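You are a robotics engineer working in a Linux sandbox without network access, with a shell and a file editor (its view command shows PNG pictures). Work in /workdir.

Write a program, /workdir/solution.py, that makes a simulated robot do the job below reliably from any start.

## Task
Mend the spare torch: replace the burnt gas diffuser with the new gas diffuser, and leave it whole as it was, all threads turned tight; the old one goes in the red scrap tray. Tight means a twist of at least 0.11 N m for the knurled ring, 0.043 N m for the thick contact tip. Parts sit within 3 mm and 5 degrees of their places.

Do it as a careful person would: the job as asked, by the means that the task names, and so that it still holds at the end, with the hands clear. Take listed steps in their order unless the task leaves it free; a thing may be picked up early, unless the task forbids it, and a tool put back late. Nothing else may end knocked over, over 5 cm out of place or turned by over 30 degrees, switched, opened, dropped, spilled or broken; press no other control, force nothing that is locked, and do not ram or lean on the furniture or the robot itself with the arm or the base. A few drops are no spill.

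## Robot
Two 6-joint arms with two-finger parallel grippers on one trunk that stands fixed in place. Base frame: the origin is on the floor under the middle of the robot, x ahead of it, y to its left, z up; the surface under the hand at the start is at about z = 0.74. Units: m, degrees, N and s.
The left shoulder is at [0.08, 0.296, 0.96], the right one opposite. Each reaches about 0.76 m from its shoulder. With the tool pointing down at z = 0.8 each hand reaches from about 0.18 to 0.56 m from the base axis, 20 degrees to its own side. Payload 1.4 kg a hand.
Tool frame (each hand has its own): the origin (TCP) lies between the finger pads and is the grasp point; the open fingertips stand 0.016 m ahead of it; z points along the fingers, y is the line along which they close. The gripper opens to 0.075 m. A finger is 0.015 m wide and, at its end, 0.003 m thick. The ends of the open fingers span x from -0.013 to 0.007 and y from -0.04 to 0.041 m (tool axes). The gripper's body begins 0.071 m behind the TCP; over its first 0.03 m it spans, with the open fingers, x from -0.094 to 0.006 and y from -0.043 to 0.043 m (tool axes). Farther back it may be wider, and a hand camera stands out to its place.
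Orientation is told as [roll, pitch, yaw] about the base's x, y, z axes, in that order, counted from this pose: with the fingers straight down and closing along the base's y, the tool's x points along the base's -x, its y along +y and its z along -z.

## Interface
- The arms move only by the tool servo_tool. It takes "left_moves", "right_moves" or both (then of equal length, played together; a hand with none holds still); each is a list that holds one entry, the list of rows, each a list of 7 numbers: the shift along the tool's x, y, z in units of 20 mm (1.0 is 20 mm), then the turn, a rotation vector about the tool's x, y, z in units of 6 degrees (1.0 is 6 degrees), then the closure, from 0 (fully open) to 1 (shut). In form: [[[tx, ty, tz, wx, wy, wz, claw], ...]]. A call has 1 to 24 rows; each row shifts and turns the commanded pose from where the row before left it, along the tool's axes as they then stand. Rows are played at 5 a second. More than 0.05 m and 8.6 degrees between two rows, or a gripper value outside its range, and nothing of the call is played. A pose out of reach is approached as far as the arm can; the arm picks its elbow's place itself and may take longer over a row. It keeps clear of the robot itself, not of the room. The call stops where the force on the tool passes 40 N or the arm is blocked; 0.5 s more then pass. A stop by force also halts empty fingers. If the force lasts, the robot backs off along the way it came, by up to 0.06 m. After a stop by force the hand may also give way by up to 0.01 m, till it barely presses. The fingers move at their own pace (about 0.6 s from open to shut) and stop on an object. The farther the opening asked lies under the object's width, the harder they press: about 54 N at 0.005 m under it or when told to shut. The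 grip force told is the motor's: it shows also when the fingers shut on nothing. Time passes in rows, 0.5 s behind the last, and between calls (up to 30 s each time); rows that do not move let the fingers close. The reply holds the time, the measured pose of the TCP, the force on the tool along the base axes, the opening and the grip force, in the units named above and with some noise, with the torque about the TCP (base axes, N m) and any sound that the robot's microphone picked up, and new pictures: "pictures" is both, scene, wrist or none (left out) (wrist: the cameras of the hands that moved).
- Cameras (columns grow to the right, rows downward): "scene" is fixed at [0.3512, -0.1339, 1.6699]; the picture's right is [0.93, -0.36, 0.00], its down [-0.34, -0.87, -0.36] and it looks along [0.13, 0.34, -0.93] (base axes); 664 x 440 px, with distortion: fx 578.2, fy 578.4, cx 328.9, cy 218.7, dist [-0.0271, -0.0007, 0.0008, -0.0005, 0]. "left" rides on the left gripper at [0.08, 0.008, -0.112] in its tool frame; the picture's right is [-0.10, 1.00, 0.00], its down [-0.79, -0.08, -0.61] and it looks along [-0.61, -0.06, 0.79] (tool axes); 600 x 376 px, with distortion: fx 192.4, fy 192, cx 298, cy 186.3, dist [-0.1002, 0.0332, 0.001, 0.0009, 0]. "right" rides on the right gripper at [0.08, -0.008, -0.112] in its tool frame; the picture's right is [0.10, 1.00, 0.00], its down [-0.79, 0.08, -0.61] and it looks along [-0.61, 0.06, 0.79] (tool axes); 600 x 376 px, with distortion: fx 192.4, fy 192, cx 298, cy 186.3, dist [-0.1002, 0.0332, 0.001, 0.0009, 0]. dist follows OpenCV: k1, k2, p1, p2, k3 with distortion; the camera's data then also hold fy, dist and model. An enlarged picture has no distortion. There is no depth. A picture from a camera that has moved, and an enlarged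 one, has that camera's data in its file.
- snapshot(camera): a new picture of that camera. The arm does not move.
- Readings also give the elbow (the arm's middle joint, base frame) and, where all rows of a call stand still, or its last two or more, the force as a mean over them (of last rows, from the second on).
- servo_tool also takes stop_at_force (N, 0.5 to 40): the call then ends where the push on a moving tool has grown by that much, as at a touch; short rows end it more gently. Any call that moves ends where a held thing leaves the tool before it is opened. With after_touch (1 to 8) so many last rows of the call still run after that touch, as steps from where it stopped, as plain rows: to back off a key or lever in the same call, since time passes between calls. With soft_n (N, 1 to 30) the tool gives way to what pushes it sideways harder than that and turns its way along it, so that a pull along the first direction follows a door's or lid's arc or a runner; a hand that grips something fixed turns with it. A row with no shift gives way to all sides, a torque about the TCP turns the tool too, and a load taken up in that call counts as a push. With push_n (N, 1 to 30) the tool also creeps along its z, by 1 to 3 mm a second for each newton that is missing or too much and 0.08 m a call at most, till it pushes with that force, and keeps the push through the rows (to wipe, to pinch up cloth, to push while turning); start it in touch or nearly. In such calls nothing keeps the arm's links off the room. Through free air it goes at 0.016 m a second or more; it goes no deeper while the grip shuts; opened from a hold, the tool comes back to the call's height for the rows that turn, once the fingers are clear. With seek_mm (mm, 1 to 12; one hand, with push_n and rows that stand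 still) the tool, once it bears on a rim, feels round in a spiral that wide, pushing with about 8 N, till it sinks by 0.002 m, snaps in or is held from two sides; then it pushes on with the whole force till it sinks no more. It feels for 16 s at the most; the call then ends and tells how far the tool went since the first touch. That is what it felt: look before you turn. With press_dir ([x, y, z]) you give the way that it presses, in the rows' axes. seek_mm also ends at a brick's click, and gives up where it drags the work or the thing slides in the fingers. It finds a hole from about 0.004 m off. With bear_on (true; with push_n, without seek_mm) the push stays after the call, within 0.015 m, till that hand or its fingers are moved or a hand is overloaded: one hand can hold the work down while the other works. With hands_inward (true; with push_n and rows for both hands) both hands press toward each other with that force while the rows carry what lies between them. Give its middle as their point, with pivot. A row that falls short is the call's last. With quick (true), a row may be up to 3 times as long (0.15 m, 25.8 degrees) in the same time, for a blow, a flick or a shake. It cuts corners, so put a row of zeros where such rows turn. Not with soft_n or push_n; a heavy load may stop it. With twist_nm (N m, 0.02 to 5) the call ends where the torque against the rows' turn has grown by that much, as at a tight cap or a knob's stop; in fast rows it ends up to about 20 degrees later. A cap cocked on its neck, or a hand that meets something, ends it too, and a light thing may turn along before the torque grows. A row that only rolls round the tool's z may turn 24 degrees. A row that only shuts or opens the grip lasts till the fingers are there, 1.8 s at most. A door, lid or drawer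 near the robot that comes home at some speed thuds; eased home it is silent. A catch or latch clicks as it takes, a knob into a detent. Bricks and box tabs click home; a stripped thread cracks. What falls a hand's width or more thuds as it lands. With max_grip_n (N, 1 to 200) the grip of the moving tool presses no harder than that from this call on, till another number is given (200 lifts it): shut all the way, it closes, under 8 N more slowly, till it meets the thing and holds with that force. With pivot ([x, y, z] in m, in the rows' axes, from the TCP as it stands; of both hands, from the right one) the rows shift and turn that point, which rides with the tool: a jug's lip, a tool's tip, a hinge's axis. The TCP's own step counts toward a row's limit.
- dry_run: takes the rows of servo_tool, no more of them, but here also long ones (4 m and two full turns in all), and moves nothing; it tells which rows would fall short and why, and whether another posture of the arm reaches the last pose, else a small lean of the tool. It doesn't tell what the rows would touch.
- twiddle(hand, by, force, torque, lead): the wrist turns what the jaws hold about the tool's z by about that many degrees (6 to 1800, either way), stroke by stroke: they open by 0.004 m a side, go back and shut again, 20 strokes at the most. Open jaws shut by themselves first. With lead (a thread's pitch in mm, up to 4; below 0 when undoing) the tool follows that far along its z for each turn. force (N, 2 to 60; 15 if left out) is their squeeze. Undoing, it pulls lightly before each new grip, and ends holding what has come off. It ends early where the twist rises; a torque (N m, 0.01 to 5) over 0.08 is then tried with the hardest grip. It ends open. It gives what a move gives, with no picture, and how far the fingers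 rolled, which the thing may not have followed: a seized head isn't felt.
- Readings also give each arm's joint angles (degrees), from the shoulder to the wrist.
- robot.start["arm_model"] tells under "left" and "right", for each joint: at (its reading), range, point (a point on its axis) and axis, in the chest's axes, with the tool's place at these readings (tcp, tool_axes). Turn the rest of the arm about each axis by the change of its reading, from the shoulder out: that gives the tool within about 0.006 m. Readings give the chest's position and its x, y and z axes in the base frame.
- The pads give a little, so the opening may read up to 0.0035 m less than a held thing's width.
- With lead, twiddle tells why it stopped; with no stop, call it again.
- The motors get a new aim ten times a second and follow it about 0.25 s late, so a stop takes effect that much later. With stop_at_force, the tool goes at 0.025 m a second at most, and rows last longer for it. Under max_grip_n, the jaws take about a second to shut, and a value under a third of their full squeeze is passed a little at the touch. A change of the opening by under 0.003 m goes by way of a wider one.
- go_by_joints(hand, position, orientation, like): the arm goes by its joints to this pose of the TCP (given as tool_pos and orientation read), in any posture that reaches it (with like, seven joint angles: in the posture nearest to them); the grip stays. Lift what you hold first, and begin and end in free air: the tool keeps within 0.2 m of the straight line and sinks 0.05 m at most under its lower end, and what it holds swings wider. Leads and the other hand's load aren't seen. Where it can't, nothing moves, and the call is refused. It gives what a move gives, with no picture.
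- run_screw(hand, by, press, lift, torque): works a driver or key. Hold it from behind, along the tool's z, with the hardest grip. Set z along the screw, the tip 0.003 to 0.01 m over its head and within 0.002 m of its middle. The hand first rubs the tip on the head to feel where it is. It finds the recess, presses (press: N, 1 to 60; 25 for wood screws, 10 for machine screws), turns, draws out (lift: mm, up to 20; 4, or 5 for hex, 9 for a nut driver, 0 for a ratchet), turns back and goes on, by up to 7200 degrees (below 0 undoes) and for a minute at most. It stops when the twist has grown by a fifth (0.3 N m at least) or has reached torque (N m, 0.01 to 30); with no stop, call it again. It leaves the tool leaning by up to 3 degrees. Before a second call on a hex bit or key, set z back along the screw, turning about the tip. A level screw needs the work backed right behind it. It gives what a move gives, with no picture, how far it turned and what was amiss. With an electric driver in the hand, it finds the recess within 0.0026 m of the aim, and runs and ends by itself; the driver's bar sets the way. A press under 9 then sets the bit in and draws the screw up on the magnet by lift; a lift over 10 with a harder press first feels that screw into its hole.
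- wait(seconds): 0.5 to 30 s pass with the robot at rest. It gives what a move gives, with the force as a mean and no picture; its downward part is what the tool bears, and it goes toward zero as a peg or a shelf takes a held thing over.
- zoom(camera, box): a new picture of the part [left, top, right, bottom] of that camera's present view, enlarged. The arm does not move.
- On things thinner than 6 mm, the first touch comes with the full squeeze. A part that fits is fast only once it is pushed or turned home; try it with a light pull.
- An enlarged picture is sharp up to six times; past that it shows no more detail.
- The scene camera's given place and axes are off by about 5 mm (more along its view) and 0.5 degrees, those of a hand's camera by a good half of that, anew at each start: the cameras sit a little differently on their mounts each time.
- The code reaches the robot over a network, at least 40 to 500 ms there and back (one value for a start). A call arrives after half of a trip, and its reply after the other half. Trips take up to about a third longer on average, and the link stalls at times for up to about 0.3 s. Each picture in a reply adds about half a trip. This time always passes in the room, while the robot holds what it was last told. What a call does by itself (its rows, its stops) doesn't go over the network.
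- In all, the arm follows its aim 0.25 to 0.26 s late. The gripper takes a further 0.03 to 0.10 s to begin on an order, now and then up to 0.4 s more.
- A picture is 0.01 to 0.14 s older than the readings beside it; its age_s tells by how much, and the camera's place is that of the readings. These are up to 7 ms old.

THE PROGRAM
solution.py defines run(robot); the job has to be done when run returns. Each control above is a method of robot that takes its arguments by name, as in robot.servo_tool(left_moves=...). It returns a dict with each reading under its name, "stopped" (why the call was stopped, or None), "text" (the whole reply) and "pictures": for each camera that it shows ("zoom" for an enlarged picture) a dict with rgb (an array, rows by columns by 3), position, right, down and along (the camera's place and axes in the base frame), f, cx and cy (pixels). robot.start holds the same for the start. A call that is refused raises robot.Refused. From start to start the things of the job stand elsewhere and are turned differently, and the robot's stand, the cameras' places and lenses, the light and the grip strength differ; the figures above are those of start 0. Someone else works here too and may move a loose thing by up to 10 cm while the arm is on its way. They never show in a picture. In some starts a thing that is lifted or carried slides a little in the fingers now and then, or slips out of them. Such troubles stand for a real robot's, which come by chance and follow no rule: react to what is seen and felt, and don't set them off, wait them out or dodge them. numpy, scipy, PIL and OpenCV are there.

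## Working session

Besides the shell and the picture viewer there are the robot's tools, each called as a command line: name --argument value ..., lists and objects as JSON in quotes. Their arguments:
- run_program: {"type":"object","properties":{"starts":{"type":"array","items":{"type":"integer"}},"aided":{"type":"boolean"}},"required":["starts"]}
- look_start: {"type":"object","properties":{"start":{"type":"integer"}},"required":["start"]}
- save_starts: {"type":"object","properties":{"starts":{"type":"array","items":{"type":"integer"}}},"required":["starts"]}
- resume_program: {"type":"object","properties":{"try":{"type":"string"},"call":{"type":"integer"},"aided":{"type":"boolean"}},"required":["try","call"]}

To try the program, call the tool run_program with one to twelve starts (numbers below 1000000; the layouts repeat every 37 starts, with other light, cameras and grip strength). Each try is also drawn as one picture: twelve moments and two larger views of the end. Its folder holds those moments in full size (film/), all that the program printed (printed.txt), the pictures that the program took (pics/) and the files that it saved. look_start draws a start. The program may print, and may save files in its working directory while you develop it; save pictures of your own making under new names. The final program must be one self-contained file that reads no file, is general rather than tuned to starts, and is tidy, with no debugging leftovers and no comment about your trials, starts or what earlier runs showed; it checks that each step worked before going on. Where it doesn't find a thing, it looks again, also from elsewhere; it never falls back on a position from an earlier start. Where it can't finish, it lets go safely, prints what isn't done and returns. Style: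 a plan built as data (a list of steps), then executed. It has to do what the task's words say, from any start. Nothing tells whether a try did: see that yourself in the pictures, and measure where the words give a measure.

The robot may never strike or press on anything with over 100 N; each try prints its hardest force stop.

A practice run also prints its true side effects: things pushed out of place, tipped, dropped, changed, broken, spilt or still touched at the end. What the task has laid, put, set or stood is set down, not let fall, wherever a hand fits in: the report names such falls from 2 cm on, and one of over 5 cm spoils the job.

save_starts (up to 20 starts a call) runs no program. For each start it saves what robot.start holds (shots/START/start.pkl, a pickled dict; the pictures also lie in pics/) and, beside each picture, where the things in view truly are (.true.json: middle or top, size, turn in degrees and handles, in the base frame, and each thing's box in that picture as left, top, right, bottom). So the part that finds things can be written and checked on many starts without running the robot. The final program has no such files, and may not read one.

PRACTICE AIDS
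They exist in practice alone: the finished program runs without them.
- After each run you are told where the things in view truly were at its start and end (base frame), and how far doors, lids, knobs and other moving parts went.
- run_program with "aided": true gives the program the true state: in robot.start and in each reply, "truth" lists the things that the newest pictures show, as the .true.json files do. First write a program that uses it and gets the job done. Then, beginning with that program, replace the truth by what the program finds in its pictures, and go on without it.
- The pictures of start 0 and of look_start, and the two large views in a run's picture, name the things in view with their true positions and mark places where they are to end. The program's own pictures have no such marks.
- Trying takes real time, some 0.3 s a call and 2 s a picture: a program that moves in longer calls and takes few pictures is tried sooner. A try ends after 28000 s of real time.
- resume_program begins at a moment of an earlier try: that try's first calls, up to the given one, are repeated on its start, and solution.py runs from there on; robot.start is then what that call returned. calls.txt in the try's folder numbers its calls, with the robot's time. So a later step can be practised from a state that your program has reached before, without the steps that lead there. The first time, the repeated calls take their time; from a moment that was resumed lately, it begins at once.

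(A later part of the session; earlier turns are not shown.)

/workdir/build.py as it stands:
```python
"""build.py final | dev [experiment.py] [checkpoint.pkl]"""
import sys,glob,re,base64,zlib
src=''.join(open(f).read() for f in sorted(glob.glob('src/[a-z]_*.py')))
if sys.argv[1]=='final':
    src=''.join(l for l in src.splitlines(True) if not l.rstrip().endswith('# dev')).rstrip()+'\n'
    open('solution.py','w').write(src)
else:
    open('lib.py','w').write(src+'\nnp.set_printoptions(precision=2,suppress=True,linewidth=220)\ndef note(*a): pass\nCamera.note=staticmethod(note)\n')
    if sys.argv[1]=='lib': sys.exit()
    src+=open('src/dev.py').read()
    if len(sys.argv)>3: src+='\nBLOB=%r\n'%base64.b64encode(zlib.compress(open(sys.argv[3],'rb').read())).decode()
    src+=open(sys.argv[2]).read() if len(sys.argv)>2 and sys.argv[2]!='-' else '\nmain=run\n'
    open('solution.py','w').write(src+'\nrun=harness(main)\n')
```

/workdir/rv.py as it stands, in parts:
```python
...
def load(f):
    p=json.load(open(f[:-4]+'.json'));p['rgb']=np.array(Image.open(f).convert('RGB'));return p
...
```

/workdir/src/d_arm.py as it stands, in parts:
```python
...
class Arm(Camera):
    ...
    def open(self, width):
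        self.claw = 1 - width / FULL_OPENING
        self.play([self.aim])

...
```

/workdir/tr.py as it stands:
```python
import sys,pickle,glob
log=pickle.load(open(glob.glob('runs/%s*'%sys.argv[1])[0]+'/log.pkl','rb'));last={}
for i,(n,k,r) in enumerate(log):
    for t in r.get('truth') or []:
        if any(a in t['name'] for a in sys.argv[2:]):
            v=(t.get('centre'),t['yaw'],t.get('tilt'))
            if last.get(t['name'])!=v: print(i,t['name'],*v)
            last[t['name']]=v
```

View /workdir/runs/017_start0/film.png

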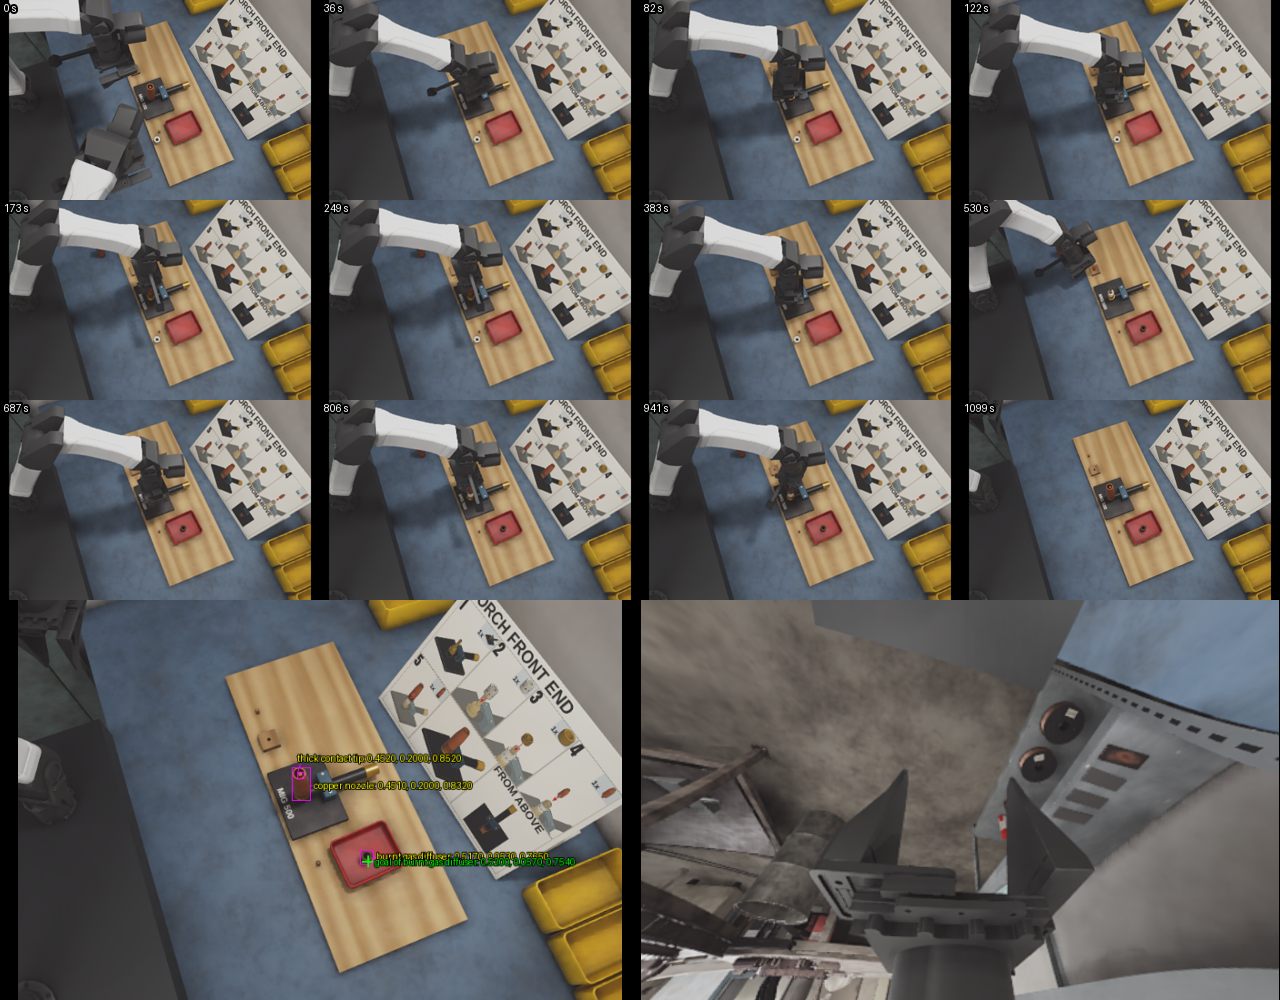

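```bash
cd /workdir
grep -E "^#(32[0-9]|31[0-9]) " runs/017_start2/dbg.txt | cut -c1-220; echo; grep -E "^#(33[3-9]|34[0-9]|35[0-9]|45[0-9]|46[0-9]) " runs/017_start0/dbg.txt | cut -c1-170; python3 rv.py 017_start2 3 0.7 80 81 82 83 84 85
```

```text
#310 p79 630s spot left burnt diffuser [-139.56 -51.16 -10. ] [-139.64 -50.81 -9.99] 0.659
#310 p79 630s fetch left burnt diffuser -inf [0. -0. 0.]
#310 p79 630s fetch right burnt diffuser 12 [0. -0. 0.]
#316 p80 647s mount [0.61 -0.32 -0.44 -0.1 -0.01 -0.02]
#317 p81 647s locate [154 34] [11.33 -6.59 4.88 1.71 5.1 -2.11 -0.65 -0.36 -0.12] [0. 0. 0.]
#321 p82 659s locate [124 79] [0.24 -1.07 -0.47 -0.2 -0.08 0.02 -0.04 -0.12 0.02] [-0.65 -0.36 -0.12]
#324 p83 665s locate [172 77] [0.85 -0.02 0.35 -0.07 0.1 -0.01 0.04 0.58 -0.04] [-0.68 -0.48 -0.11]
#324 p83 665s errors [-0.54 0.23 0.29 3.15 -3.47 1.77 0. 2.25 0.3 4.17 9.74 0. -0.03 0.01 0. -0.01 0.01 -0.02 0.02 -0.01 0.01 0.01 -0.97 0.04 -0. 0. -0.15]
#327 p84 672s locate [64 16] [0.77 0.25 -0.46 0.05 0.16 -0.04 0. -0.12 -0.01] [-0.64 0.1 -0.15]
#329 p85 674s spot right burnt diffuser [-139.64 -50.81 -9.99] [-139.64 -50.81 -9.99] 0
#329 p85 674s cpu 22.3

#336 p96 576s locate [160 76] [-0.08 -0.11 0.07 0.01 -0. -0.13 0. 0.11 -0.01] [-0.37 0.33 -0.02]
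#336 p96 576s approached [0.77 0.03 95. ] [1.5 -0.1 98.2 -9.7 2. -0.2] foot [0.2 0.28 95.1 ] [-0.2 0.2 -1. ] 0.04 16.6 31.4
#337 p96 578s heaved -11.1 -10.5 [-0.3 0.6 87.8 -9.7 3.2 -0.1] foot [-1.61 0.93 84.68] [-1.5 0.2 0.7] -0.03 16.6 31.2
#338 p97 578s locate [155 74] [-0.03 -0.09 0.15 0. -0.01 -0.06 -0.02 0.05 -0.01] [-0.37 0.44 -0.03]
#339 p97 580s slid [-0.39 0.49 80. ] [-0.1 -0.3 83. -10.2 1.9 -0.1] foot [-1.36 0.07 79.91] [4.5 -0.6 -0.2] 0.07 16.4 30.7
#340 p97 582s slid [-0.39 0.49 73.91] [0.2 0.1 82.7 -10.2 1.8 -0.1] foot [-1. 0.5 79.55] [1.5 -0.6 8.8] 0.02 16.4 31
#341 p97 586s spun -100 -0.963 [-1.4 -0.7 82.2 -110.3 0.9 -2.3] foot [-0.93 0.43 79.01] [-1.8 1.1 2.7] 0.04 16.4 30.9
#342 p97 588s heaved 8 0.791 [-0.2 0.2 82.9 -110.2 1. -2.1] foot [0.2 1.33 79.8 ] [3. -0.9 -6. ] 0.03 16.3 30.1
#342 p97 588s CHECKPOINT s9 call 343
#342 p97 588s STEP 9 tighten knurled ring
#345 p97 594s spun 100 1.33 [1.2 1. 82.2 89.6 -0.2 1.8] foot [1.08 1.03 78.2 ] [0. -0.3 -0.2] -0.04 35.1 0.1
#346 p98 594s locate [88 71] [0.19 -0.39 0.23 -0.05 -0.15 -0.08 0.08 0.03 0.01] [-0.39 0.49 -0.04]
#348 p99 597s locate [88 70] [-0.41 0.21 -0.25 0.04 0.17 0.01 0.03 -0.1 -0.04] [-0.31 0.52 -0.03]
#348 p99 597s approached [-0.39 0.49 78. ] [0.2 0.4 82.5 89.6 -0. 0.3] foot [0.14 0.45 78.48] [3.9 -0.6 -0.3] -0.05 35.1 0.1
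#350 p99 600s spun 85 -1.83 [-0.4 0.9 82.7 75.7 -0.1 0. ] foot [-0.39 0.9 78.66] [-0.8 -0.7 -0.4] 0.04 16.6 31.2
#351 p99 601s spun 70 -1.65 [-0.4 0.4 82.6 60.5 -0.1 0. ] foot [-0.41 0.42 78.64] [-0.3 0.9 0.8] 0.07 16.6 31.5
#352 p99 602s spun 55 -1.79 [-0.4 0.3 82.6 45.5 -0.1 0.1] foot [-0.37 0.27 78.64] [0.7 0.5 0.5] 0.07 16.6 31.6
#353 p99 603s spun 40 -1.64 [-0.5 0.2 82.6 30.5 -0.1 0. ] foot [-0.47 0.22 78.63] [0.3 0.5 0.3] 0.08 16.6 31.6
#354 p99 604s spun 25 -1.93 [-0.4 0.2 82.7 15.8 -0.1 -0. ] foot [-0.44 0.2 78.67] [0.7 -0.2 -0.2] 0.08 16.6 31.4
#355 p99 606s spun 10 -1.61 [-0.4 0.1 82.7 0.5 -0.1 -0.1] foot [-0.41 0.07 78.74] [2.4 -1.4 -0.2] 0.01 16.6 31.5
#356 p99 606s spun -5 -1.74 [-0.5 0. 82.6 -14.3 -0.1 -0. ] foot [-0.48 0.03 78.64] [1.1 -1.1 0.5] 0.05 16.6 31.2
#357 p99 608s spun -20 -1.61 [-0.1 0.1 82.4 -29.4 -0.2 -0. ] foot [-0.13 0.04 78.44] [-1.8 0.9 -0.8] 0.03 16.6 31.9
#358 p99 609s spun -35 -1.83 [-0. 0. 82.4 -44.3 -0.2 -0. ] foot [-0. 0. 78.42] [0.4 -0.8 2. ] 0.08 16.6 31.5
#359 p99 610s spun -50 -1.74 [-0.2 -0.1 82.4 -59.5 -0.2 -0. ] foot [-0.23 -0.07 78.36] [1.4 0.4 2.3] 0.06 16.6 31.3
#450 p106 719s spun -70 -2.96 [-0.6 -1.1 79.2 -78.3 -0.4 -0. ] foot [-0.56 -1.17 75.16] [-0.4 -2.2 2.2] 0.2 17.1 31.7
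#451 p106 720s spun -74 -3.05 [-0.8 -1. 79.1 -82.1 -0.6 -0.1] foot [-0.77 -1.03 75.09] [0.3 -1.4 1.9] 0.23 17.1 31.6
#452 p106 721s spun -78 -2.84 [-1. -0.5 79.1 -86.3 -0.5 -0.1] foot [-0.97 -0.49 75.13] [0.2 -1. 0.5] 0.17 17.1 31.4
#453 p106 722s spun -82 -2.36 [-1.1 0.5 79.1 -90.7 -0.3 -0.1] foot [-1.13 0.44 75.14] [0. -0.3 -0.5] 0.15 16.7 30
#454 p106 723s spun -86 -2.12 [-1. 1. 79. -95. -0.2 -0.1] foot [-1.04 0.98 75.03] [-0.2 0.9 -0.5] 0.1 16.5 29.2
#455 p106 724s spun -90 -1.5 [-1.1 1. 79. -99.6 -0.1 -0.1] foot [-1.13 1.02 75. ] [-0.1 -0.2 -1.2] 0.07 16.2 31.2
#456 p106 725s spun -104 -3.37 [-1.1 1. 79.3 -111.9 0.1 -0.1] foot [-1.1 0.97 75.29] [1.2 -0.5 0.8] 0.3 15.8 31.9
#459 p106 730s spun 100 1.34 [-0.7 1.2 79.5 89.6 -0.2 -0.1] foot [-0.72 1.24 75.51] [0.4 -0.6 -0.5] -0.02 35.8 0.1
#460 p107 730s locate [86 70] [0.45 -0.25 0.21 -0.08 -0.17 0. -0.07 0.04 0. ] [-0.31 0.27 -0.09]
#460 p107 730s approached [-0.31 0.27 75.17] [0.2 0.9 79.6 89.7 -0.1 -0.3] foot [0.18 0.89 75.64] [0.4 -0.6 -0.5] -0.02 35.8 0.1
#462 p107 734s spun 96 -2.67 [0.6 1.1 79.6 87.6 -0. -0.3] foot [0.61 1.13 75.56] [1.4 0.5 -0.5] 0.2 16.9 31.5
#463 p107 734s spun 92 -2.52 [0.4 -0.1 79.5 83.3 -0. -0.3] foot [0.41 -0.07 75.53] [0.8 -0.9 0.3] 0.15 16.7 31.3
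#464 p107 735s spun 88 -2.22 [0.3 -0.4 79.5 78.9 0.1 -0.3] foot [0.35 -0.42 75.49] [1.1 -0.7 0. ] 0.1 16.8 30.3
#465 p107 736s spun 84 -1.72 [0.4 -0.1 79.6 74.5 0.1 -0.3] foot [0.47 -0.07 75.59] [0.9 -0.1 -0.1] 0.07 16.2 28.2
#466 p107 737s spun 69 -3.66 [0.8 0.7 79.5 61.5 -0.1 -0.3] foot [0.83 0.67 75.52] [-0.2 0. 0.3] 0.44 15.9 32
#467 p107 738s spun 65 -3.97 [1. 0.8 79.6 57.8 -0.3 -0.3] foot [1.03 0.79 75.59] [0.1 -0.6 0.2] 0.5 15.9 32.4
#467 p107 738s tight 2.93 0.06 [0.07, 0.3, 0.2, 0.15, 0.1, 0.07, 0.44, 0.5]
```

View /workdir/tmp/m.png

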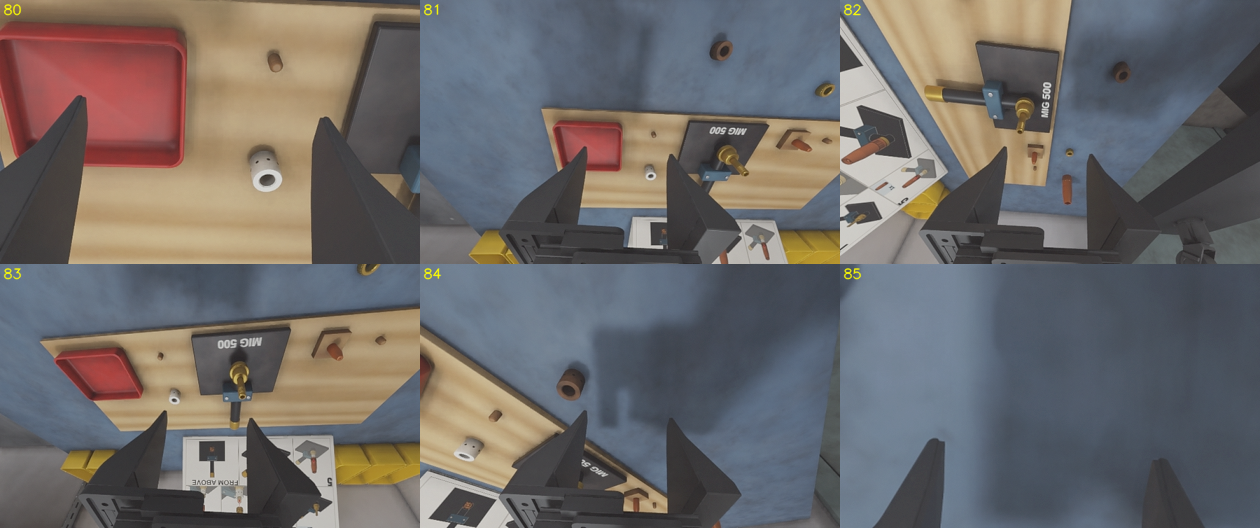

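```bash
cd /workdir && python3 tr.py 017_start2 burnt | tail -3; python3 - <<'E'
import pickle,numpy as np
log=pickle.load(open('runs/017_start2/log.pkl','rb'))
for i in range(323,330):
    n,k,r=log[i];print(i,n,r.get('time_s'),r.get('right_tool_pos'),r.get('right_contact_force'),[t['centre'] for t in r.get('truth') or [] if 'burnt' in t['name']])
E
grep -E "^#(6[0-9]|[7-9][0-9]|1[0-7][0-9]) " runs/017_start6/dbg.txt | grep -v locate | cut -c1-150 | head -36;  grep -E "^#(18[0-9]|19[0-9]|2[0-6][0-9]) " runs/017_start2/dbg.txt | grep -v locate | cut -c1-150 | head -30
```

```text
305 burnt gas diffuser [0.362, -0.001, 0.751] -107.0 1
307 burnt gas diffuser [0.362, -0.001, 0.751] -107.0 0
327 burnt gas diffuser [0.391, -0.048, 0.751] -107.0 0
323 servo_tool 665.4 [0.4574, 0.0239, 0.9356] [-4.6, -3.6, -0.9] [[0.362, -0.001, 0.751]]
324 zoom None None None []
325 go_by_joints 667.0 [0.4589, 0.0238, 0.9375] [-0.6, -1.0, -0.7] []
326 servo_tool 672.0 [0.3601, 0.0174, 0.7968] [0.1, -0.4, 1.6] []
327 zoom None None None [[0.391, -0.048, 0.751]]
328 servo_tool 674.0 [0.3593, 0.0168, 0.7956] [-0.4, -0.7, 1.6] [[0.391, -0.048, 0.751]]
329 zoom None None None []
#60 p20 95s spot left contact tip [-0.29 0.52 83. ] [0.44 0.19 83.01] 0.778
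#85 p24 145s approached [-0.29 0.52 83. ] [-0.4 0.6 96.6 -132.8 -0.1 0.1] foot [-0.37 0.57 83.58] [-1.9 0.9 0.4] 0.04 30 0.1
#88 p25 148s grasped [-0.2 0.3 96.7 -132.8 -0.1 0.1] foot [-0.29 0.52 83. ] [1.5 -0.7 0.8] 0.07 11.1 27.9
#89 p25 152s spun 100 1.02 [0.5 2.8 97. 66.9 -0.6 0. ] foot [0.78 2.68 83.34] [0. -1.6 2.2] -0.05 11.1 27.5
#92 p25 157s spun -100 -0.686 [-0.6 2.9 97.3 -133. 0. -0.2] foot [-0.61 2.92 84.26] [0.1 0.4 0.2] 0.02 30.3 0.1
#93 p26 157s approached [-0.25 0.75 83.56] [0.2 2.7 97.4 -132.9 0.1 -0.1] foot [0.2 2.71 84.4 ] [0.1 0.4 0.2] 0.02 30.3 0.1
#95 p26 163s spun 100 1.06 [0.3 0.3 98. 66.6 -0.2 -0.3] foot [0.37 0.34 84.96] [0.9 -1.8 2.7] -0.03 11.5 26.1
#98 p26 168s spun -100 -0.737 [-0.8 2.3 97.9 -133. 0.1 -0.1] foot [-0.8 2.3 84.9] [-0.5 0.8 -0.2] 0.06 30.3 0.1
#99 p27 168s approached [-0.25 0.71 84.11] [-0.6 2.3 97.9 -132.9 0.1 -0.1] foot [-0.57 2.32 84.87] [-0.5 0.8 -0.2] 0.06 30.3 0.1
#101 p27 174s spun 100 1.18 [0.8 1.6 98.3 66.6 -0.4 -0.3] foot [0.86 1.67 85.31] [-0.3 -1.8 1.8] -0.02 11.4 26.7
#104 p27 180s spun -100 -0.832 [-0.5 0. 98.2 -133. -0.1 0.2] foot [-0.46 -0.04 85.19] [0.5 -0.1 0.2] 0.04 30 0
#105 p28 180s approached [-0.25 0.66 84.67] [-0.6 0.1 98.1 -133. -0.1 0.2] foot [-0.54 0.02 85.06] [0.5 -0.1 0.2] 0.04 30 0
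#107 p28 186s spun 100 0.908 [0.9 2.9 98.4 67. -0.5 -0.2] foot [0.99 2.99 85.38] [-0.6 -0.8 1.3] -0.06 11.2 26.3
#110 p28 192s spun -100 -0.865 [0.4 -0.1 98.7 -133. 0. 0.4] foot [0.45 -0.2 85.75] [1.7 -0.7 0.4] 0.04 30.5 0.1
#111 p29 192s approached [-0.26 0.66 85.22] [0.3 -0.2 98.7 -132.9 0. 0.4] foot [0.41 -0.25 85.71] [1.7 -0.7 0.4] 0.04 30.5 0.1
#113 p29 198s spun 100 1.11 [0.8 2.1 98.6 66.7 -0.5 -0.4] foot [0.9 2.13 85.63] [0.3 -1.6 2.1] -0.05 11 26.4
#116 p29 203s spun -100 -0.898 [-0.4 2.6 98.7 -132.7 -0. 0.1] foot [-0.36 2.6 85.73] [0.8 -0.6 0.2] 0.03 30.4 0
#117 p30 203s approached [-0.26 0.68 85.78] [-0.5 2.4 98.8 -132.7 -0. 0.2] foot [-0.43 2.41 85.8 ] [0.8 -0.6 0.2] 0.03 30.4 0
#119 p30 209s spun 100 0.9 [0.9 2. 99.4 67. -0.4 -0.5] foot [1.02 2.01 86.35] [0.2 -1.6 2.1] -0.04 11.2 26.3
#120 p30 211s heaved 8 0.658 [1.3 1.9 100. 67. -0.3 -0.6] foot [1.41 1.89 87.01] [2.4 -1.4 -4.3] 0 11.2 26.2
#123 p30 217s spun -100 -0.544 [-0.4 1.2 99.5 -133.2 0. 0.4] foot [-0.33 1.16 86.5 ] [1. -0.2 0.2] 0.04 30.3 0
#124 p31 217s approached [-0.26 0.7 86.33] [-0.5 1. 99.4 -133.2 -0. 0.4] foot [-0.46 0.94 86.44] [1. -0.2 0.2] 0.04 30.3 0
#126 p31 223s spun 100 1.56 [1. 1.8 99.9 66.5 0. -0.6] foot [1.1 1.71 86.94] [0.5 -1.8 2.7] -0.04 11.5 26.4
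#127 p31 225s heaved 8 0.69 [1.5 1.8 100.6 66.6 0.1 -0.7] foot [1.58 1.7 87.63] [2.6 -2.2 -3.8] 0.02 11.5 26.9
#130 p31 231s spun -100 -0.633 [-1.8 2.2 99.7 -133.1 0. 0. ] foot [-1.78 2.17 86.65] [-0.5 0.9 -0.1] 0.04 30.5 0
#131 p32 231s approached [-0.27 0.76 86.89] [-1.5 2.3 99.9 -133. 0.1 0.1] foot [-1.46 2.31 86.9 ] [-0.5 0.9 -0.1] 0.04 30.5 0
#133 p32 237s spun 100 1.02 [1.1 2.4 100.6 67.1 -0. -0.6] foot [1.21 2.34 87.59] [-0. -1.2 1. ] -0.01 11.1 27.3
#134 p32 239s heaved 8 1.03 [1.9 2.5 101.6 67.1 0. -0.8] foot [2.02 2.44 88.62] [1. -1.1 -1.1] 0.03 11.1 27.2
#137 p32 244s spun -100 -0.85 [-2.9 2.1 101.1 -132.9 0.1 -0.2] foot [-2.94 2.16 88.13] [-1.6 1.4 -0.6] 0.03 30.3 0.1
#143 p34 253s approached [-0.26 0.72 87. ] [-0.1 1.3 99. -132.9 0. -0. ] foot [-0.12 1.28 85.99] [1.8 -0.9 0.6] -0.01 30.3 0.1
#145 p34 259s spun 100 1.05 [-0.9 1.9 98.7 66.8 -0.2 0.2] foot [-0.89 1.93 85.68] [-0.2 0.2 -0.2] -0.04 11.5 28.1
#146 p34 262s heaved 8 1.02 [-0. 1.8 99.7 66.9 -0.1 0. ] foot [-0.04 1.84 86.71] [2.2 -1. -1.3] -0.01 11.5 27.2
#149 p34 267s spun -100 -0.601 [-0.2 1.7 99.7 -133.1 0. -0.1] foot [-0.2 1.68 86.67] [-0.5 0.2 -0.5] 0.02 30 0.1
#150 p35 267s approached [-0.28 0.76 87. ] [0.5 1.6 99.7 -133.1 0.1 0.1] foot [0.52 1.62 86.71] [-0.5 0.2 -0.5] 0.02 30 0.1
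#152 p35 273s spun 100 1.09 [-0.2 1.5 99.7 66.8 0.1 0.1] foot [-0.22 1.51 86.71] [0. -0.5 -0.2] -0.04 11.5 26.1
#153 p35 276s heaved 8 0.769 [0.7 1.6 100.5 66.9 0.1 -0.1] foot [0.67 1.54 87.48] [1.3 -0.7 -0.9] -0.01 11.5 26.4
#181 p48 366s spot left knurled ring [-0. 0.86 75. ] [-0.07 0.3 75.01] 0.453
#208 p52 429s approached [-0. 0.86 75. ] [-2.7 1.7 76.7 -130.1 0.1 0.6] foot [-2.68 1.67 72.71] [-3.2 1.5 -0.8] 0.01 35 0
#211 p53 433s grasped [-0.4 0.1 78.3 -130.2 0.2 1.2] foot [-0. 0.86 75. ] [-0.3 0.6 0. ] 0.01 17 31.6
#212 p53 438s spun 100 1.01 [0.1 1.9 78.8 69.6 -0.3 -1.2] foot [0.09 1.06 75.52] [-1.2 -1.2 -1.2] -0.07 17 31.3
#215 p53 444s spun -100 -0.753 [0.3 -1.3 79.5 -130.3 0.1 1.6] foot [0.41 -1.35 75.46] [0.5 -0.1 -0.1] 0.06 35.8 0
#218 p55 447s approached [0.08 1. 75.56] [0.3 0.1 79.6 -130.4 0.3 1.4] foot [0.44 0.08 75.62] [0. -0.2 -0.2] 0.01 35.8 0
#220 p55 454s spun 100 1.11 [0.1 1.5 80.1 69.6 0. -1.2] foot [0.14 1.46 76.09] [-1.1 -1.1 0.2] -0.03 16.2 28.8
#223 p55 460s spun -100 -1.1 [0.2 0.2 80.6 -129.9 0.2 1.4] foot [0.25 0.15 76.63] [0.2 0.2 -0.6] 0.02 34.9 0.1
#224 p56 460s approached [0.08 1.09 76.11] [0.4 0.6 80.6 -129.9 0.3 1.4] foot [0.54 0.56 76.58] [0.2 0.2 -0.6] 0.02 34.9 0.1
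#226 p56 467s spun 100 1.13 [0.9 1.8 81.1 69.6 -0.1 -1.4] foot [1.02 1.73 77.05] [0.6 -2.3 0.5] -0.03 16.9 29.1
#229 p56 473s spun -100 -0.851 [1.4 -1.9 82.4 -130.4 0.4 1.9] foot [1.57 -2.01 78.37] [2.2 -1.2 0.5] 0.04 35.7 0
#238 p59 490s approached [0.01 1.05 76.67] [-0.2 1.6 80.2 -130.1 0.2 1.2] foot [-0.11 1.6 76.21] [0. -0.4 0.4] -0.02 35.7 0
#240 p59 497s spun 100 1.16 [-0.3 1.1 80.2 69.6 0.2 -1.1] foot [-0.25 1.1 76.19] [-1.2 -1.5 -0. ] -0.06 16.1 30.1
#241 p59 500s heaved 8 0.569 [-0.1 1. 80.8 69.7 0.3 -1.1] foot [-0.04 0.93 76.76] [3.3 -1.8 -6. ] 0 16 30.4
#244 p59 506s spun -100 -0.678 [0.8 -1.3 80.6 -130.4 0.3 1.6] foot [0.95 -1.39 76.64] [0.8 -0.5 -0. ] 0.04 34.9 0.1
#250 p61 517s approached [0.01 1.03 77.22] [-1.3 1.2 80.2 -130.3 0.1 1. ] foot [-1.2 1.13 76.25] [-2.5 1.7 -1.4] -0.01 34.9 0.1
#252 p61 524s spun 100 1.16 [0.1 2.3 80.9 69.6 -0.3 -1.2] foot [0.21 2.29 76.89] [0.4 -2.5 0.1] -0.03 16.7 28.1
#253 p61 527s heaved 8 0.345 [0.5 2.5 81.2 69.7 -0.4 -1.3] foot [0.64 2.54 77.24] [1.7 -1.2 -6.8] 0 16.7 28.1
#256 p61 533s spun -100 -0.888 [-0.6 -0. 81. -130.2 0.2 1.3] foot [-0.55 -0.09 76.97] [-0.2 0.4 -0.6] 0.04 35.8 0
#257 p62 533s approached [0.07 0.99 77.78] [-0.1 -0.3 81.2 -130.2 0.2 1.4] foot [-0.02 -0.3 77.18] [-0.2 0.4 -0.6] 0.04 35.8 0
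#259 p62 540s spun 100 0.845 [1.3 3.2 82.1 70.1 0. -1.4] foot [1.4 3.15 78.05] [1.4 -2.2 0.4] 0 16 31.2
#260 p62 543s heaved 8 9.24 [2. 2.1 91.3 70.1 0.1 -2.2] foot [2.18 2.03 87.3 ] [3.6 -2. -1.3] 0.02 16 30.9
#261 p62 545s slid [-0.01 1.05 103. ] [-3.1 3.2 102.3 70.1 0.2 -1. ] foot [-3.07 3.21 98.26] [-5.3 3.3 -1. ] -0.02 16 31.7
#263 p64 545s inspect knurled ring [-0. -0. -4. 0. -0. 0.] [-0.5 0.1 -4. 0. -0.5 -0.2] 0.619 [-2.2 0.1 -2.1 -0. 0.1 -0.3] 0.782
#263 p64 545s CHECKPOINT s5 call 264
#263 p64 545s STEP 5 set_aside knurled ring
#269 p66 556s inspect knurled ring [-2.2 0.1 -2.1 -0. 0.1 -0.3] [-2.2 0.2 -2.1 0. -0.2 -0.2] 0.807 [-2. 0.2 -2.3 0. -0.2 -0.2] 0.822
```

```bash
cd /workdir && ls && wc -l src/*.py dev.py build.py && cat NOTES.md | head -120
```

```text
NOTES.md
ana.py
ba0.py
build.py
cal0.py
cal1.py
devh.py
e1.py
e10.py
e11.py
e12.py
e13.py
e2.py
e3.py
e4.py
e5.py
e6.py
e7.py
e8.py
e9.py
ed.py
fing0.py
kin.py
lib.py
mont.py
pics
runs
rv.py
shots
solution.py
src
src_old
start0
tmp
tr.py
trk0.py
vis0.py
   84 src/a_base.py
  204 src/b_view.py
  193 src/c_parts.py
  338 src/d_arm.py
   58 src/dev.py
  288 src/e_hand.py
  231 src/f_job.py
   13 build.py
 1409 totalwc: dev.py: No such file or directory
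```

```bash
cd /workdir && cat src/a_base.py src/b_view.py
```

```text
"""Mends the spare MIG torch: takes its front end apart, swaps the gas diffuser and rebuilds it.

Places are told in the bench frame: its origin lies on the board's top face under the torch's
stem, x points away from the robot and z up. Units are metres, degrees and newtons.
"""
import itertools
from collections import namedtuple

import cv2
import numpy as np
from scipy import ndimage

UP = np.array([0.0, 0.0, 1.0])
MM = 1e-3


class Trouble(Exception):
    """A step did not work."""


class Lost(Trouble):
    """A part is not in the fingers, or not where it was seen."""


# ---------------------------------------------------------------- geometry

def frame(rotation=np.eye(3), origin=(0, 0, 0)):
    out = np.eye(4)
    out[:3, :3], out[:3, 3] = rotation, origin
    return out


def rotation(vector):
    """Matrix of a rotation vector given in degrees."""
    return cv2.Rodrigues(np.radians(np.asarray(vector, float)))[0]


def rotation_vector(matrix):
    skew = (matrix - matrix.T)[[2, 0, 1], [1, 2, 0]] / 2
    sine = np.linalg.norm(skew)
    return skew / max(sine, 1e-15) * np.degrees(np.arctan2(sine, (np.trace(matrix) - 1) / 2))


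def pose(origin, yaw=0.0, pitch=0.0, roll=0.0):
    return frame(rotation([0, 0, yaw]) @ rotation([0, pitch, 0]) @ rotation([roll, 0, 0]), origin)


def angles(at):
    """Yaw, pitch and roll of a pose."""
    return np.degrees([np.arctan2(at[1, 0], at[0, 0]), -np.arcsin(np.clip(at[2, 0], -1, 1)),
                       np.arctan2(at[2, 1], at[2, 2])])


def inverse(at):
    return frame(at[:3, :3].T, -at[:3, :3].T @ at[:3, 3])


def carry(at, points):
    return np.asarray(points, float) @ at[:3, :3].T + at[:3, 3]


def shifted(at, by):
    return frame(at[:3, :3], at[:3, 3] + by)


def nudged(at, twist):
    """A pose shifted by twist[:3] and turned about its own origin by twist[3:6]."""
    return frame(rotation(twist[3:6]) @ at[:3, :3], at[:3, 3] + twist[:3])


def gap(start, goal):
    """The twist that nudges start onto goal."""
    return np.r_[goal[:3, 3] - start[:3, 3], rotation_vector(goal[:3, :3] @ start[:3, :3].T)]


def unit(vectors):
    return vectors / (np.linalg.norm(vectors, axis=-1, keepdims=True) + 1e-12)


def slopes(function, at, step=1e-5):
    """Jacobian of a function, by differences."""
    here = function(at)
    return np.stack([(function(at + step * e) - here) / step for e in np.eye(len(at))], -1)


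# ---------------------------------------------------------------- pictures

class View:
    """A picture with its camera: `told` is the pose that came with it, `pose` that on the bench."""

    def __init__(self, picture):
        self.rgb = np.asarray(picture["rgb"], np.float32)
        self.size = np.array(self.rgb.shape[1::-1])
        self.focal = np.array([picture["f"], picture.get("fy", picture["f"])])
        self.centre = np.array([picture["cx"], picture["cy"]])
        self.dist = np.array(picture.get("dist", np.zeros(5)), float)
        u, _, vt = np.linalg.svd(np.array([picture[k] for k in ("right", "down", "along")]).T)
        self.told = frame(u @ vt, picture["position"])
        self.pose = self.told

    def project(self, points, camera=None):
        seen = carry(inverse(self.pose if camera is None else camera), points)
        x, y = np.moveaxis(np.clip(seen[..., :2] / np.maximum(seen[..., 2:], 1e-4), -4, 4), -1, 0)
        k1, k2, p1, p2, k3 = self.dist
        r = x * x + y * y
        gain = 1 + r * (k1 + r * (k2 + r * k3))
        return np.stack([x * gain + 2 * p1 * x * y + p2 * (r + 2 * x * x),
                         y * gain + p1 * (r + 2 * y * y) + 2 * p2 * x * y], -1) * self.focal + self.centre

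    def shows(self, pixels, margin=3):
        return ((pixels >= margin) & (pixels <= self.size - 1 - margin)).all(-1)

    def sample(self, pixels, image=None):
        grid = np.asarray(pixels, np.float32)
        return cv2.remap(self.rgb if image is None else image, grid[..., 0], grid[..., 1],
                         cv2.INTER_LINEAR, borderMode=cv2.BORDER_REPLICATE)

    def overhead(self, area, height, cell):
        """A level grid of points over an area (x from, x to, y from, y to), and their colours."""
        grid = level_grid(area, height, cell)
        pixels = self.project(grid)
        return grid, self.sample(pixels) * self.shows(pixels)[..., None]

    def normals(self, points, along, across):
        """Pixels of edge points, and the edges' normals there, on the side of `across`."""
        pixels = self.project(points)
        normal = unit((self.project(points + 1e-4 * along) - pixels)[:, ::-1] * [-1, 1])
        side = ((self.project(points + 1e-4 * across) - pixels) * normal).sum(1)
        return pixels, normal * np.where(side < 0, -1, 1)[:, None]

    def profiles(self, pixels, normal, reach):
        """Colours along the normals in steps of half a pixel: offsets, colours, whether in view."""
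        offsets = np.arange(-reach, reach + 0.01, 0.5)
        line = pixels[:, None] + offsets[:, None] * normal[:, None]
        aside = (normal[:, ::-1] * [-1, 1])[:, None]
        return offsets, sum(self.sample(line + k * aside) for k in (-1, 0, 1)) / 3, self.shows(line)


def level_grid(area, height, cell):
    xs, ys = (np.arange(low, high + cell / 2, cell) for low, high in (area[:2], area[2:]))
    return np.stack(np.meshgrid(xs, ys, [height], indexing="ij"), -1)[:, :, 0]


def hue(colours):
    """Log ratios red to green and green to blue, which shadows hardly change."""
    return -np.diff(np.log(np.maximum(colours, 0) + 8), axis=-1)


def likeness(colours, wanted):
    """How near colours come to a hue, from 0 to 1."""
    return np.exp(-(((hue(colours) - wanted) / [0.17, 0.2]) ** 2).sum(-1) / 2)


def best_peaks(offsets, slope, score):
    """Per profile, the offset of the best-scoring peak of the slope, and its score."""
    peak = (slope >= np.roll(slope, 1, 1)) & (slope > np.roll(slope, -1, 1))
    score = np.where(peak, score, 0)
    k = score.argmax(1).clip(1, len(offsets) - 2)
    a, b, c = (slope[np.arange(len(k)), k + d] for d in (-1, 0, 1))
    return offsets[k] + np.clip(0.25 * (a - c) / np.minimum(a - 2 * b + c, -1e-6), -0.5, 0.5), score.max(1)


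def fit_edges(pixels_of, values, spread, found, normal, weight, scale):
    """Robust fit of model edges to found ones, under a prior of zero mean and covariance `spread`.

    Returns the values, their covariance and the misses in pixels."""
    prior = np.linalg.inv(spread)
    for soften in (2.0, 1.4, 1.0, 1.0):
        miss = ((found - pixels_of(values)) * normal).sum(1)
        lever = slopes(lambda v: (pixels_of(v) * normal).sum(1), values)
        trust = weight / (1 + (miss / (scale * soften)) ** 2) ** 2
        covariance = np.linalg.inv(lever.T @ (lever * trust[:, None]) + prior)
        values = values + covariance @ (lever.T @ (trust * miss) - prior @ values)
    return values, covariance, ((found - pixels_of(values)) * normal).sum(1)


# ---------------------------------------------------------------- the board and the torch's plate

BOARD = (-0.052, 0.188, -0.31, 0.31)
PLATE = (-0.0445, 0.0647, -0.0697, 0.0697)
PLATE_TOP = 0.0118
TABLE = -0.01
BEVEL = 0.0008
WOOD = (0.15, 0.32)


def inside(area, points):
    x, y = points[..., 0], points[..., 1]
    return (area[0] < x) & (x < area[1]) & (area[2] < y) & (y < area[3])


def floor_under(point):
    return np.r_[point[:2], PLATE_TOP if inside(PLATE, point) else 0.0 if inside(BOARD, point) else TABLE]


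def outline(eye):
    """Points on the edges of board and plate, with the way to the wood, and what each one is."""
    rows = []
    for on_plate, (x0, x1, y0, y1), counts in ((0, BOARD, (80, 30)), (1, PLATE, (36, 28))):
        sides = (((x0, y0), (x0, y1), (-1, 0), counts[0]), ((x1, y0), (x1, y1), (1, 0), counts[0]),
                 ((x0, y0), (x1, y0), (0, -1), counts[1]), ((x0, y1), (x1, y1), (0, 1), counts[1]))
        for start, end, outward, count in sides:
            faces_eye = np.dot(outward, eye[:2] - start) > 0
            z = on_plate * (0.0006 if faces_eye else PLATE_TOP) - BEVEL
            to_wood = np.multiply(outward, 1 if on_plate else -1)
            rows += [(*xy, z, *to_wood, 0, on_plate, faces_eye) for xy in np.linspace(start, end, count + 2)[1:-1]]
    rows = np.array(rows)
    return rows[:, :3], rows[:, 3:6], rows[:, 6] > 0, rows[:, 7] > 0


def wood_hue(view):
    """Hue of the board in this picture."""
    colours = view.overhead(BOARD, 0.0, 0.01)[1]
    colours = colours[likeness(colours, WOOD) > 0.4]
    if len(colours) < 20:
        raise Trouble("the board is not in the picture")
    return np.median(hue(colours[colours[:, 1] >= np.median(colours[:, 1])]), 0)


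def fit_outline(view, plate, spread, reaches, values=np.zeros(9)):
    """Fits camera and plate to the edges of the wood; sets view.pose.

    The nine values are a twist of the camera and a change of the plate's x, y and yaw.
    Returns them, their covariance and how many edge points fit on the board and on the plate."""
    camera = view.pose
    for reach in reaches:
        view.pose = nudged(camera, values)
        wood = wood_hue(view)
        model, to_wood, on_plate, faces_eye = outline(view.pose[:3, 3])

        def points_of(v):
            x, y, yaw = plate + v[6:]
            return np.where(on_plate[:, None], carry(pose([x, y, 0], yaw), model), model)

        pixels, normal = view.normals(points_of(values), np.cross(to_wood, UP), to_wood)
        offsets, colours, shown = view.profiles(pixels, normal, reach + 4)
        slope = 2 * ndimage.gaussian_filter1d(colours[..., 0], 1.4, axis=1, order=1)
        colours = ndimage.uniform_filter1d(colours, 3, axis=1)
        like_wood = likeness(colours, wood)
        drop = np.roll(colours[..., 0], 4, 1) / (np.roll(colours[..., 0], -4, 1) + 1)
        ends = np.where((faces_eye & ~on_plate)[:, None], drop < 0.75,
                        (np.roll(like_wood, 6, 1) < 0.4) | ((drop < 0.55) & ~faces_eye[:, None]))
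        good = shown & ends & (np.roll(like_wood, -6, 1) > 0.5) & (slope > 3) & (abs(offsets) <= reach)
        offset, score = best_peaks(offsets, slope, good * np.minimum(slope, 15) / (1 + 2 * (offsets / reach) ** 2))
        weight = (score > 0) * np.where(faces_eye & on_plate, 0.05, 1.0)
        values, covariance, miss = fit_edges(lambda v: view.project(points_of(v), nudged(camera, v)), values, spread,
                                             pixels + offset[:, None] * normal, normal, weight, max(0.6, reach / 4))
    view.pose = nudged(camera, values)
    return values, covariance, np.bincount(on_plate[(score > 0) & (abs(miss) < 0.7)], minlength=2)


# ---------------------------------------------------------------- the fingers

FINGER = MM * np.array([(6.22, 12.23, -23.5), (5.79, 7.71, -11.59), (5.77, 3.05, 14.96), (6.47, 1.91, 15.12),
                        (4.99, 0.11, 15.8), (-5.26, 0.11, 15.68), (-18.88, 0.1, 0.61)])


def fit_fingers(view, mount, opening):
    """The camera's true pose in the tool frame, from the fingers' outline against the wood."""
    model = np.vstack([np.c_[np.linspace(a, b, n + 2)[1:-1], np.tile(unit(b - a), (n, 1))]
                       for a, b, n in zip(FINGER, FINGER[1:], (6, 10, 1, 2, 6, 8))])
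    points = np.vstack([(model[:, :3] + [0, opening / 2, 0]) * [1, side, 1] for side in (-1, 1)])
    along = np.vstack([model[:, 3:] * [1, side, 1] * side for side in (-1, 1)])
    spread = np.diag([0.005] * 3 + [0.25] * 3) ** 2

    def edges(values):
        view.pose = nudged(mount, values)
        return view.normals(points, along, np.cross(points - view.pose[:3, 3], along))

    def contrast(values):
        pixels, normal = edges(values)
        inner, outer = view.sample(np.array([pixels - 4 * normal, pixels + 4 * normal]))[..., 0]
        return np.log((outer + 8) / (inner + 8)).clip(-1, 1).sum()

    steps = np.arange(-0.010, 0.0101, 0.0008)
    values = max((np.r_[mount[:3, :3] @ shift, 0, 0, 0]
                  for shift in itertools.product(steps, steps, (-0.008, -0.004, 0, 0.004, 0.008))), key=contrast)
    for reach in (10, 5, 3):
        pixels, normal = edges(values)
        offsets, colours, shown = view.profiles(pixels, normal, reach)
        slope = 2 * ndimage.gaussian_filter1d(colours[..., 0], 1.5, axis=1, order=1)
        offset, score = best_peaks(offsets, slope, slope * shown * (slope > 8))
        values, _, miss = fit_edges(lambda v: view.project(points, nudged(mount, v)), values, spread,
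                                    pixels + offset[:, None] * normal, normal, 2.0 * (score > 0), reach / 2.5)
    if ((score > 0) & (abs(miss) < 1.2)).sum() < 34:
        raise Trouble("the fingers do not show clearly in the hand's camera")
    return nudged(mount, values)
```

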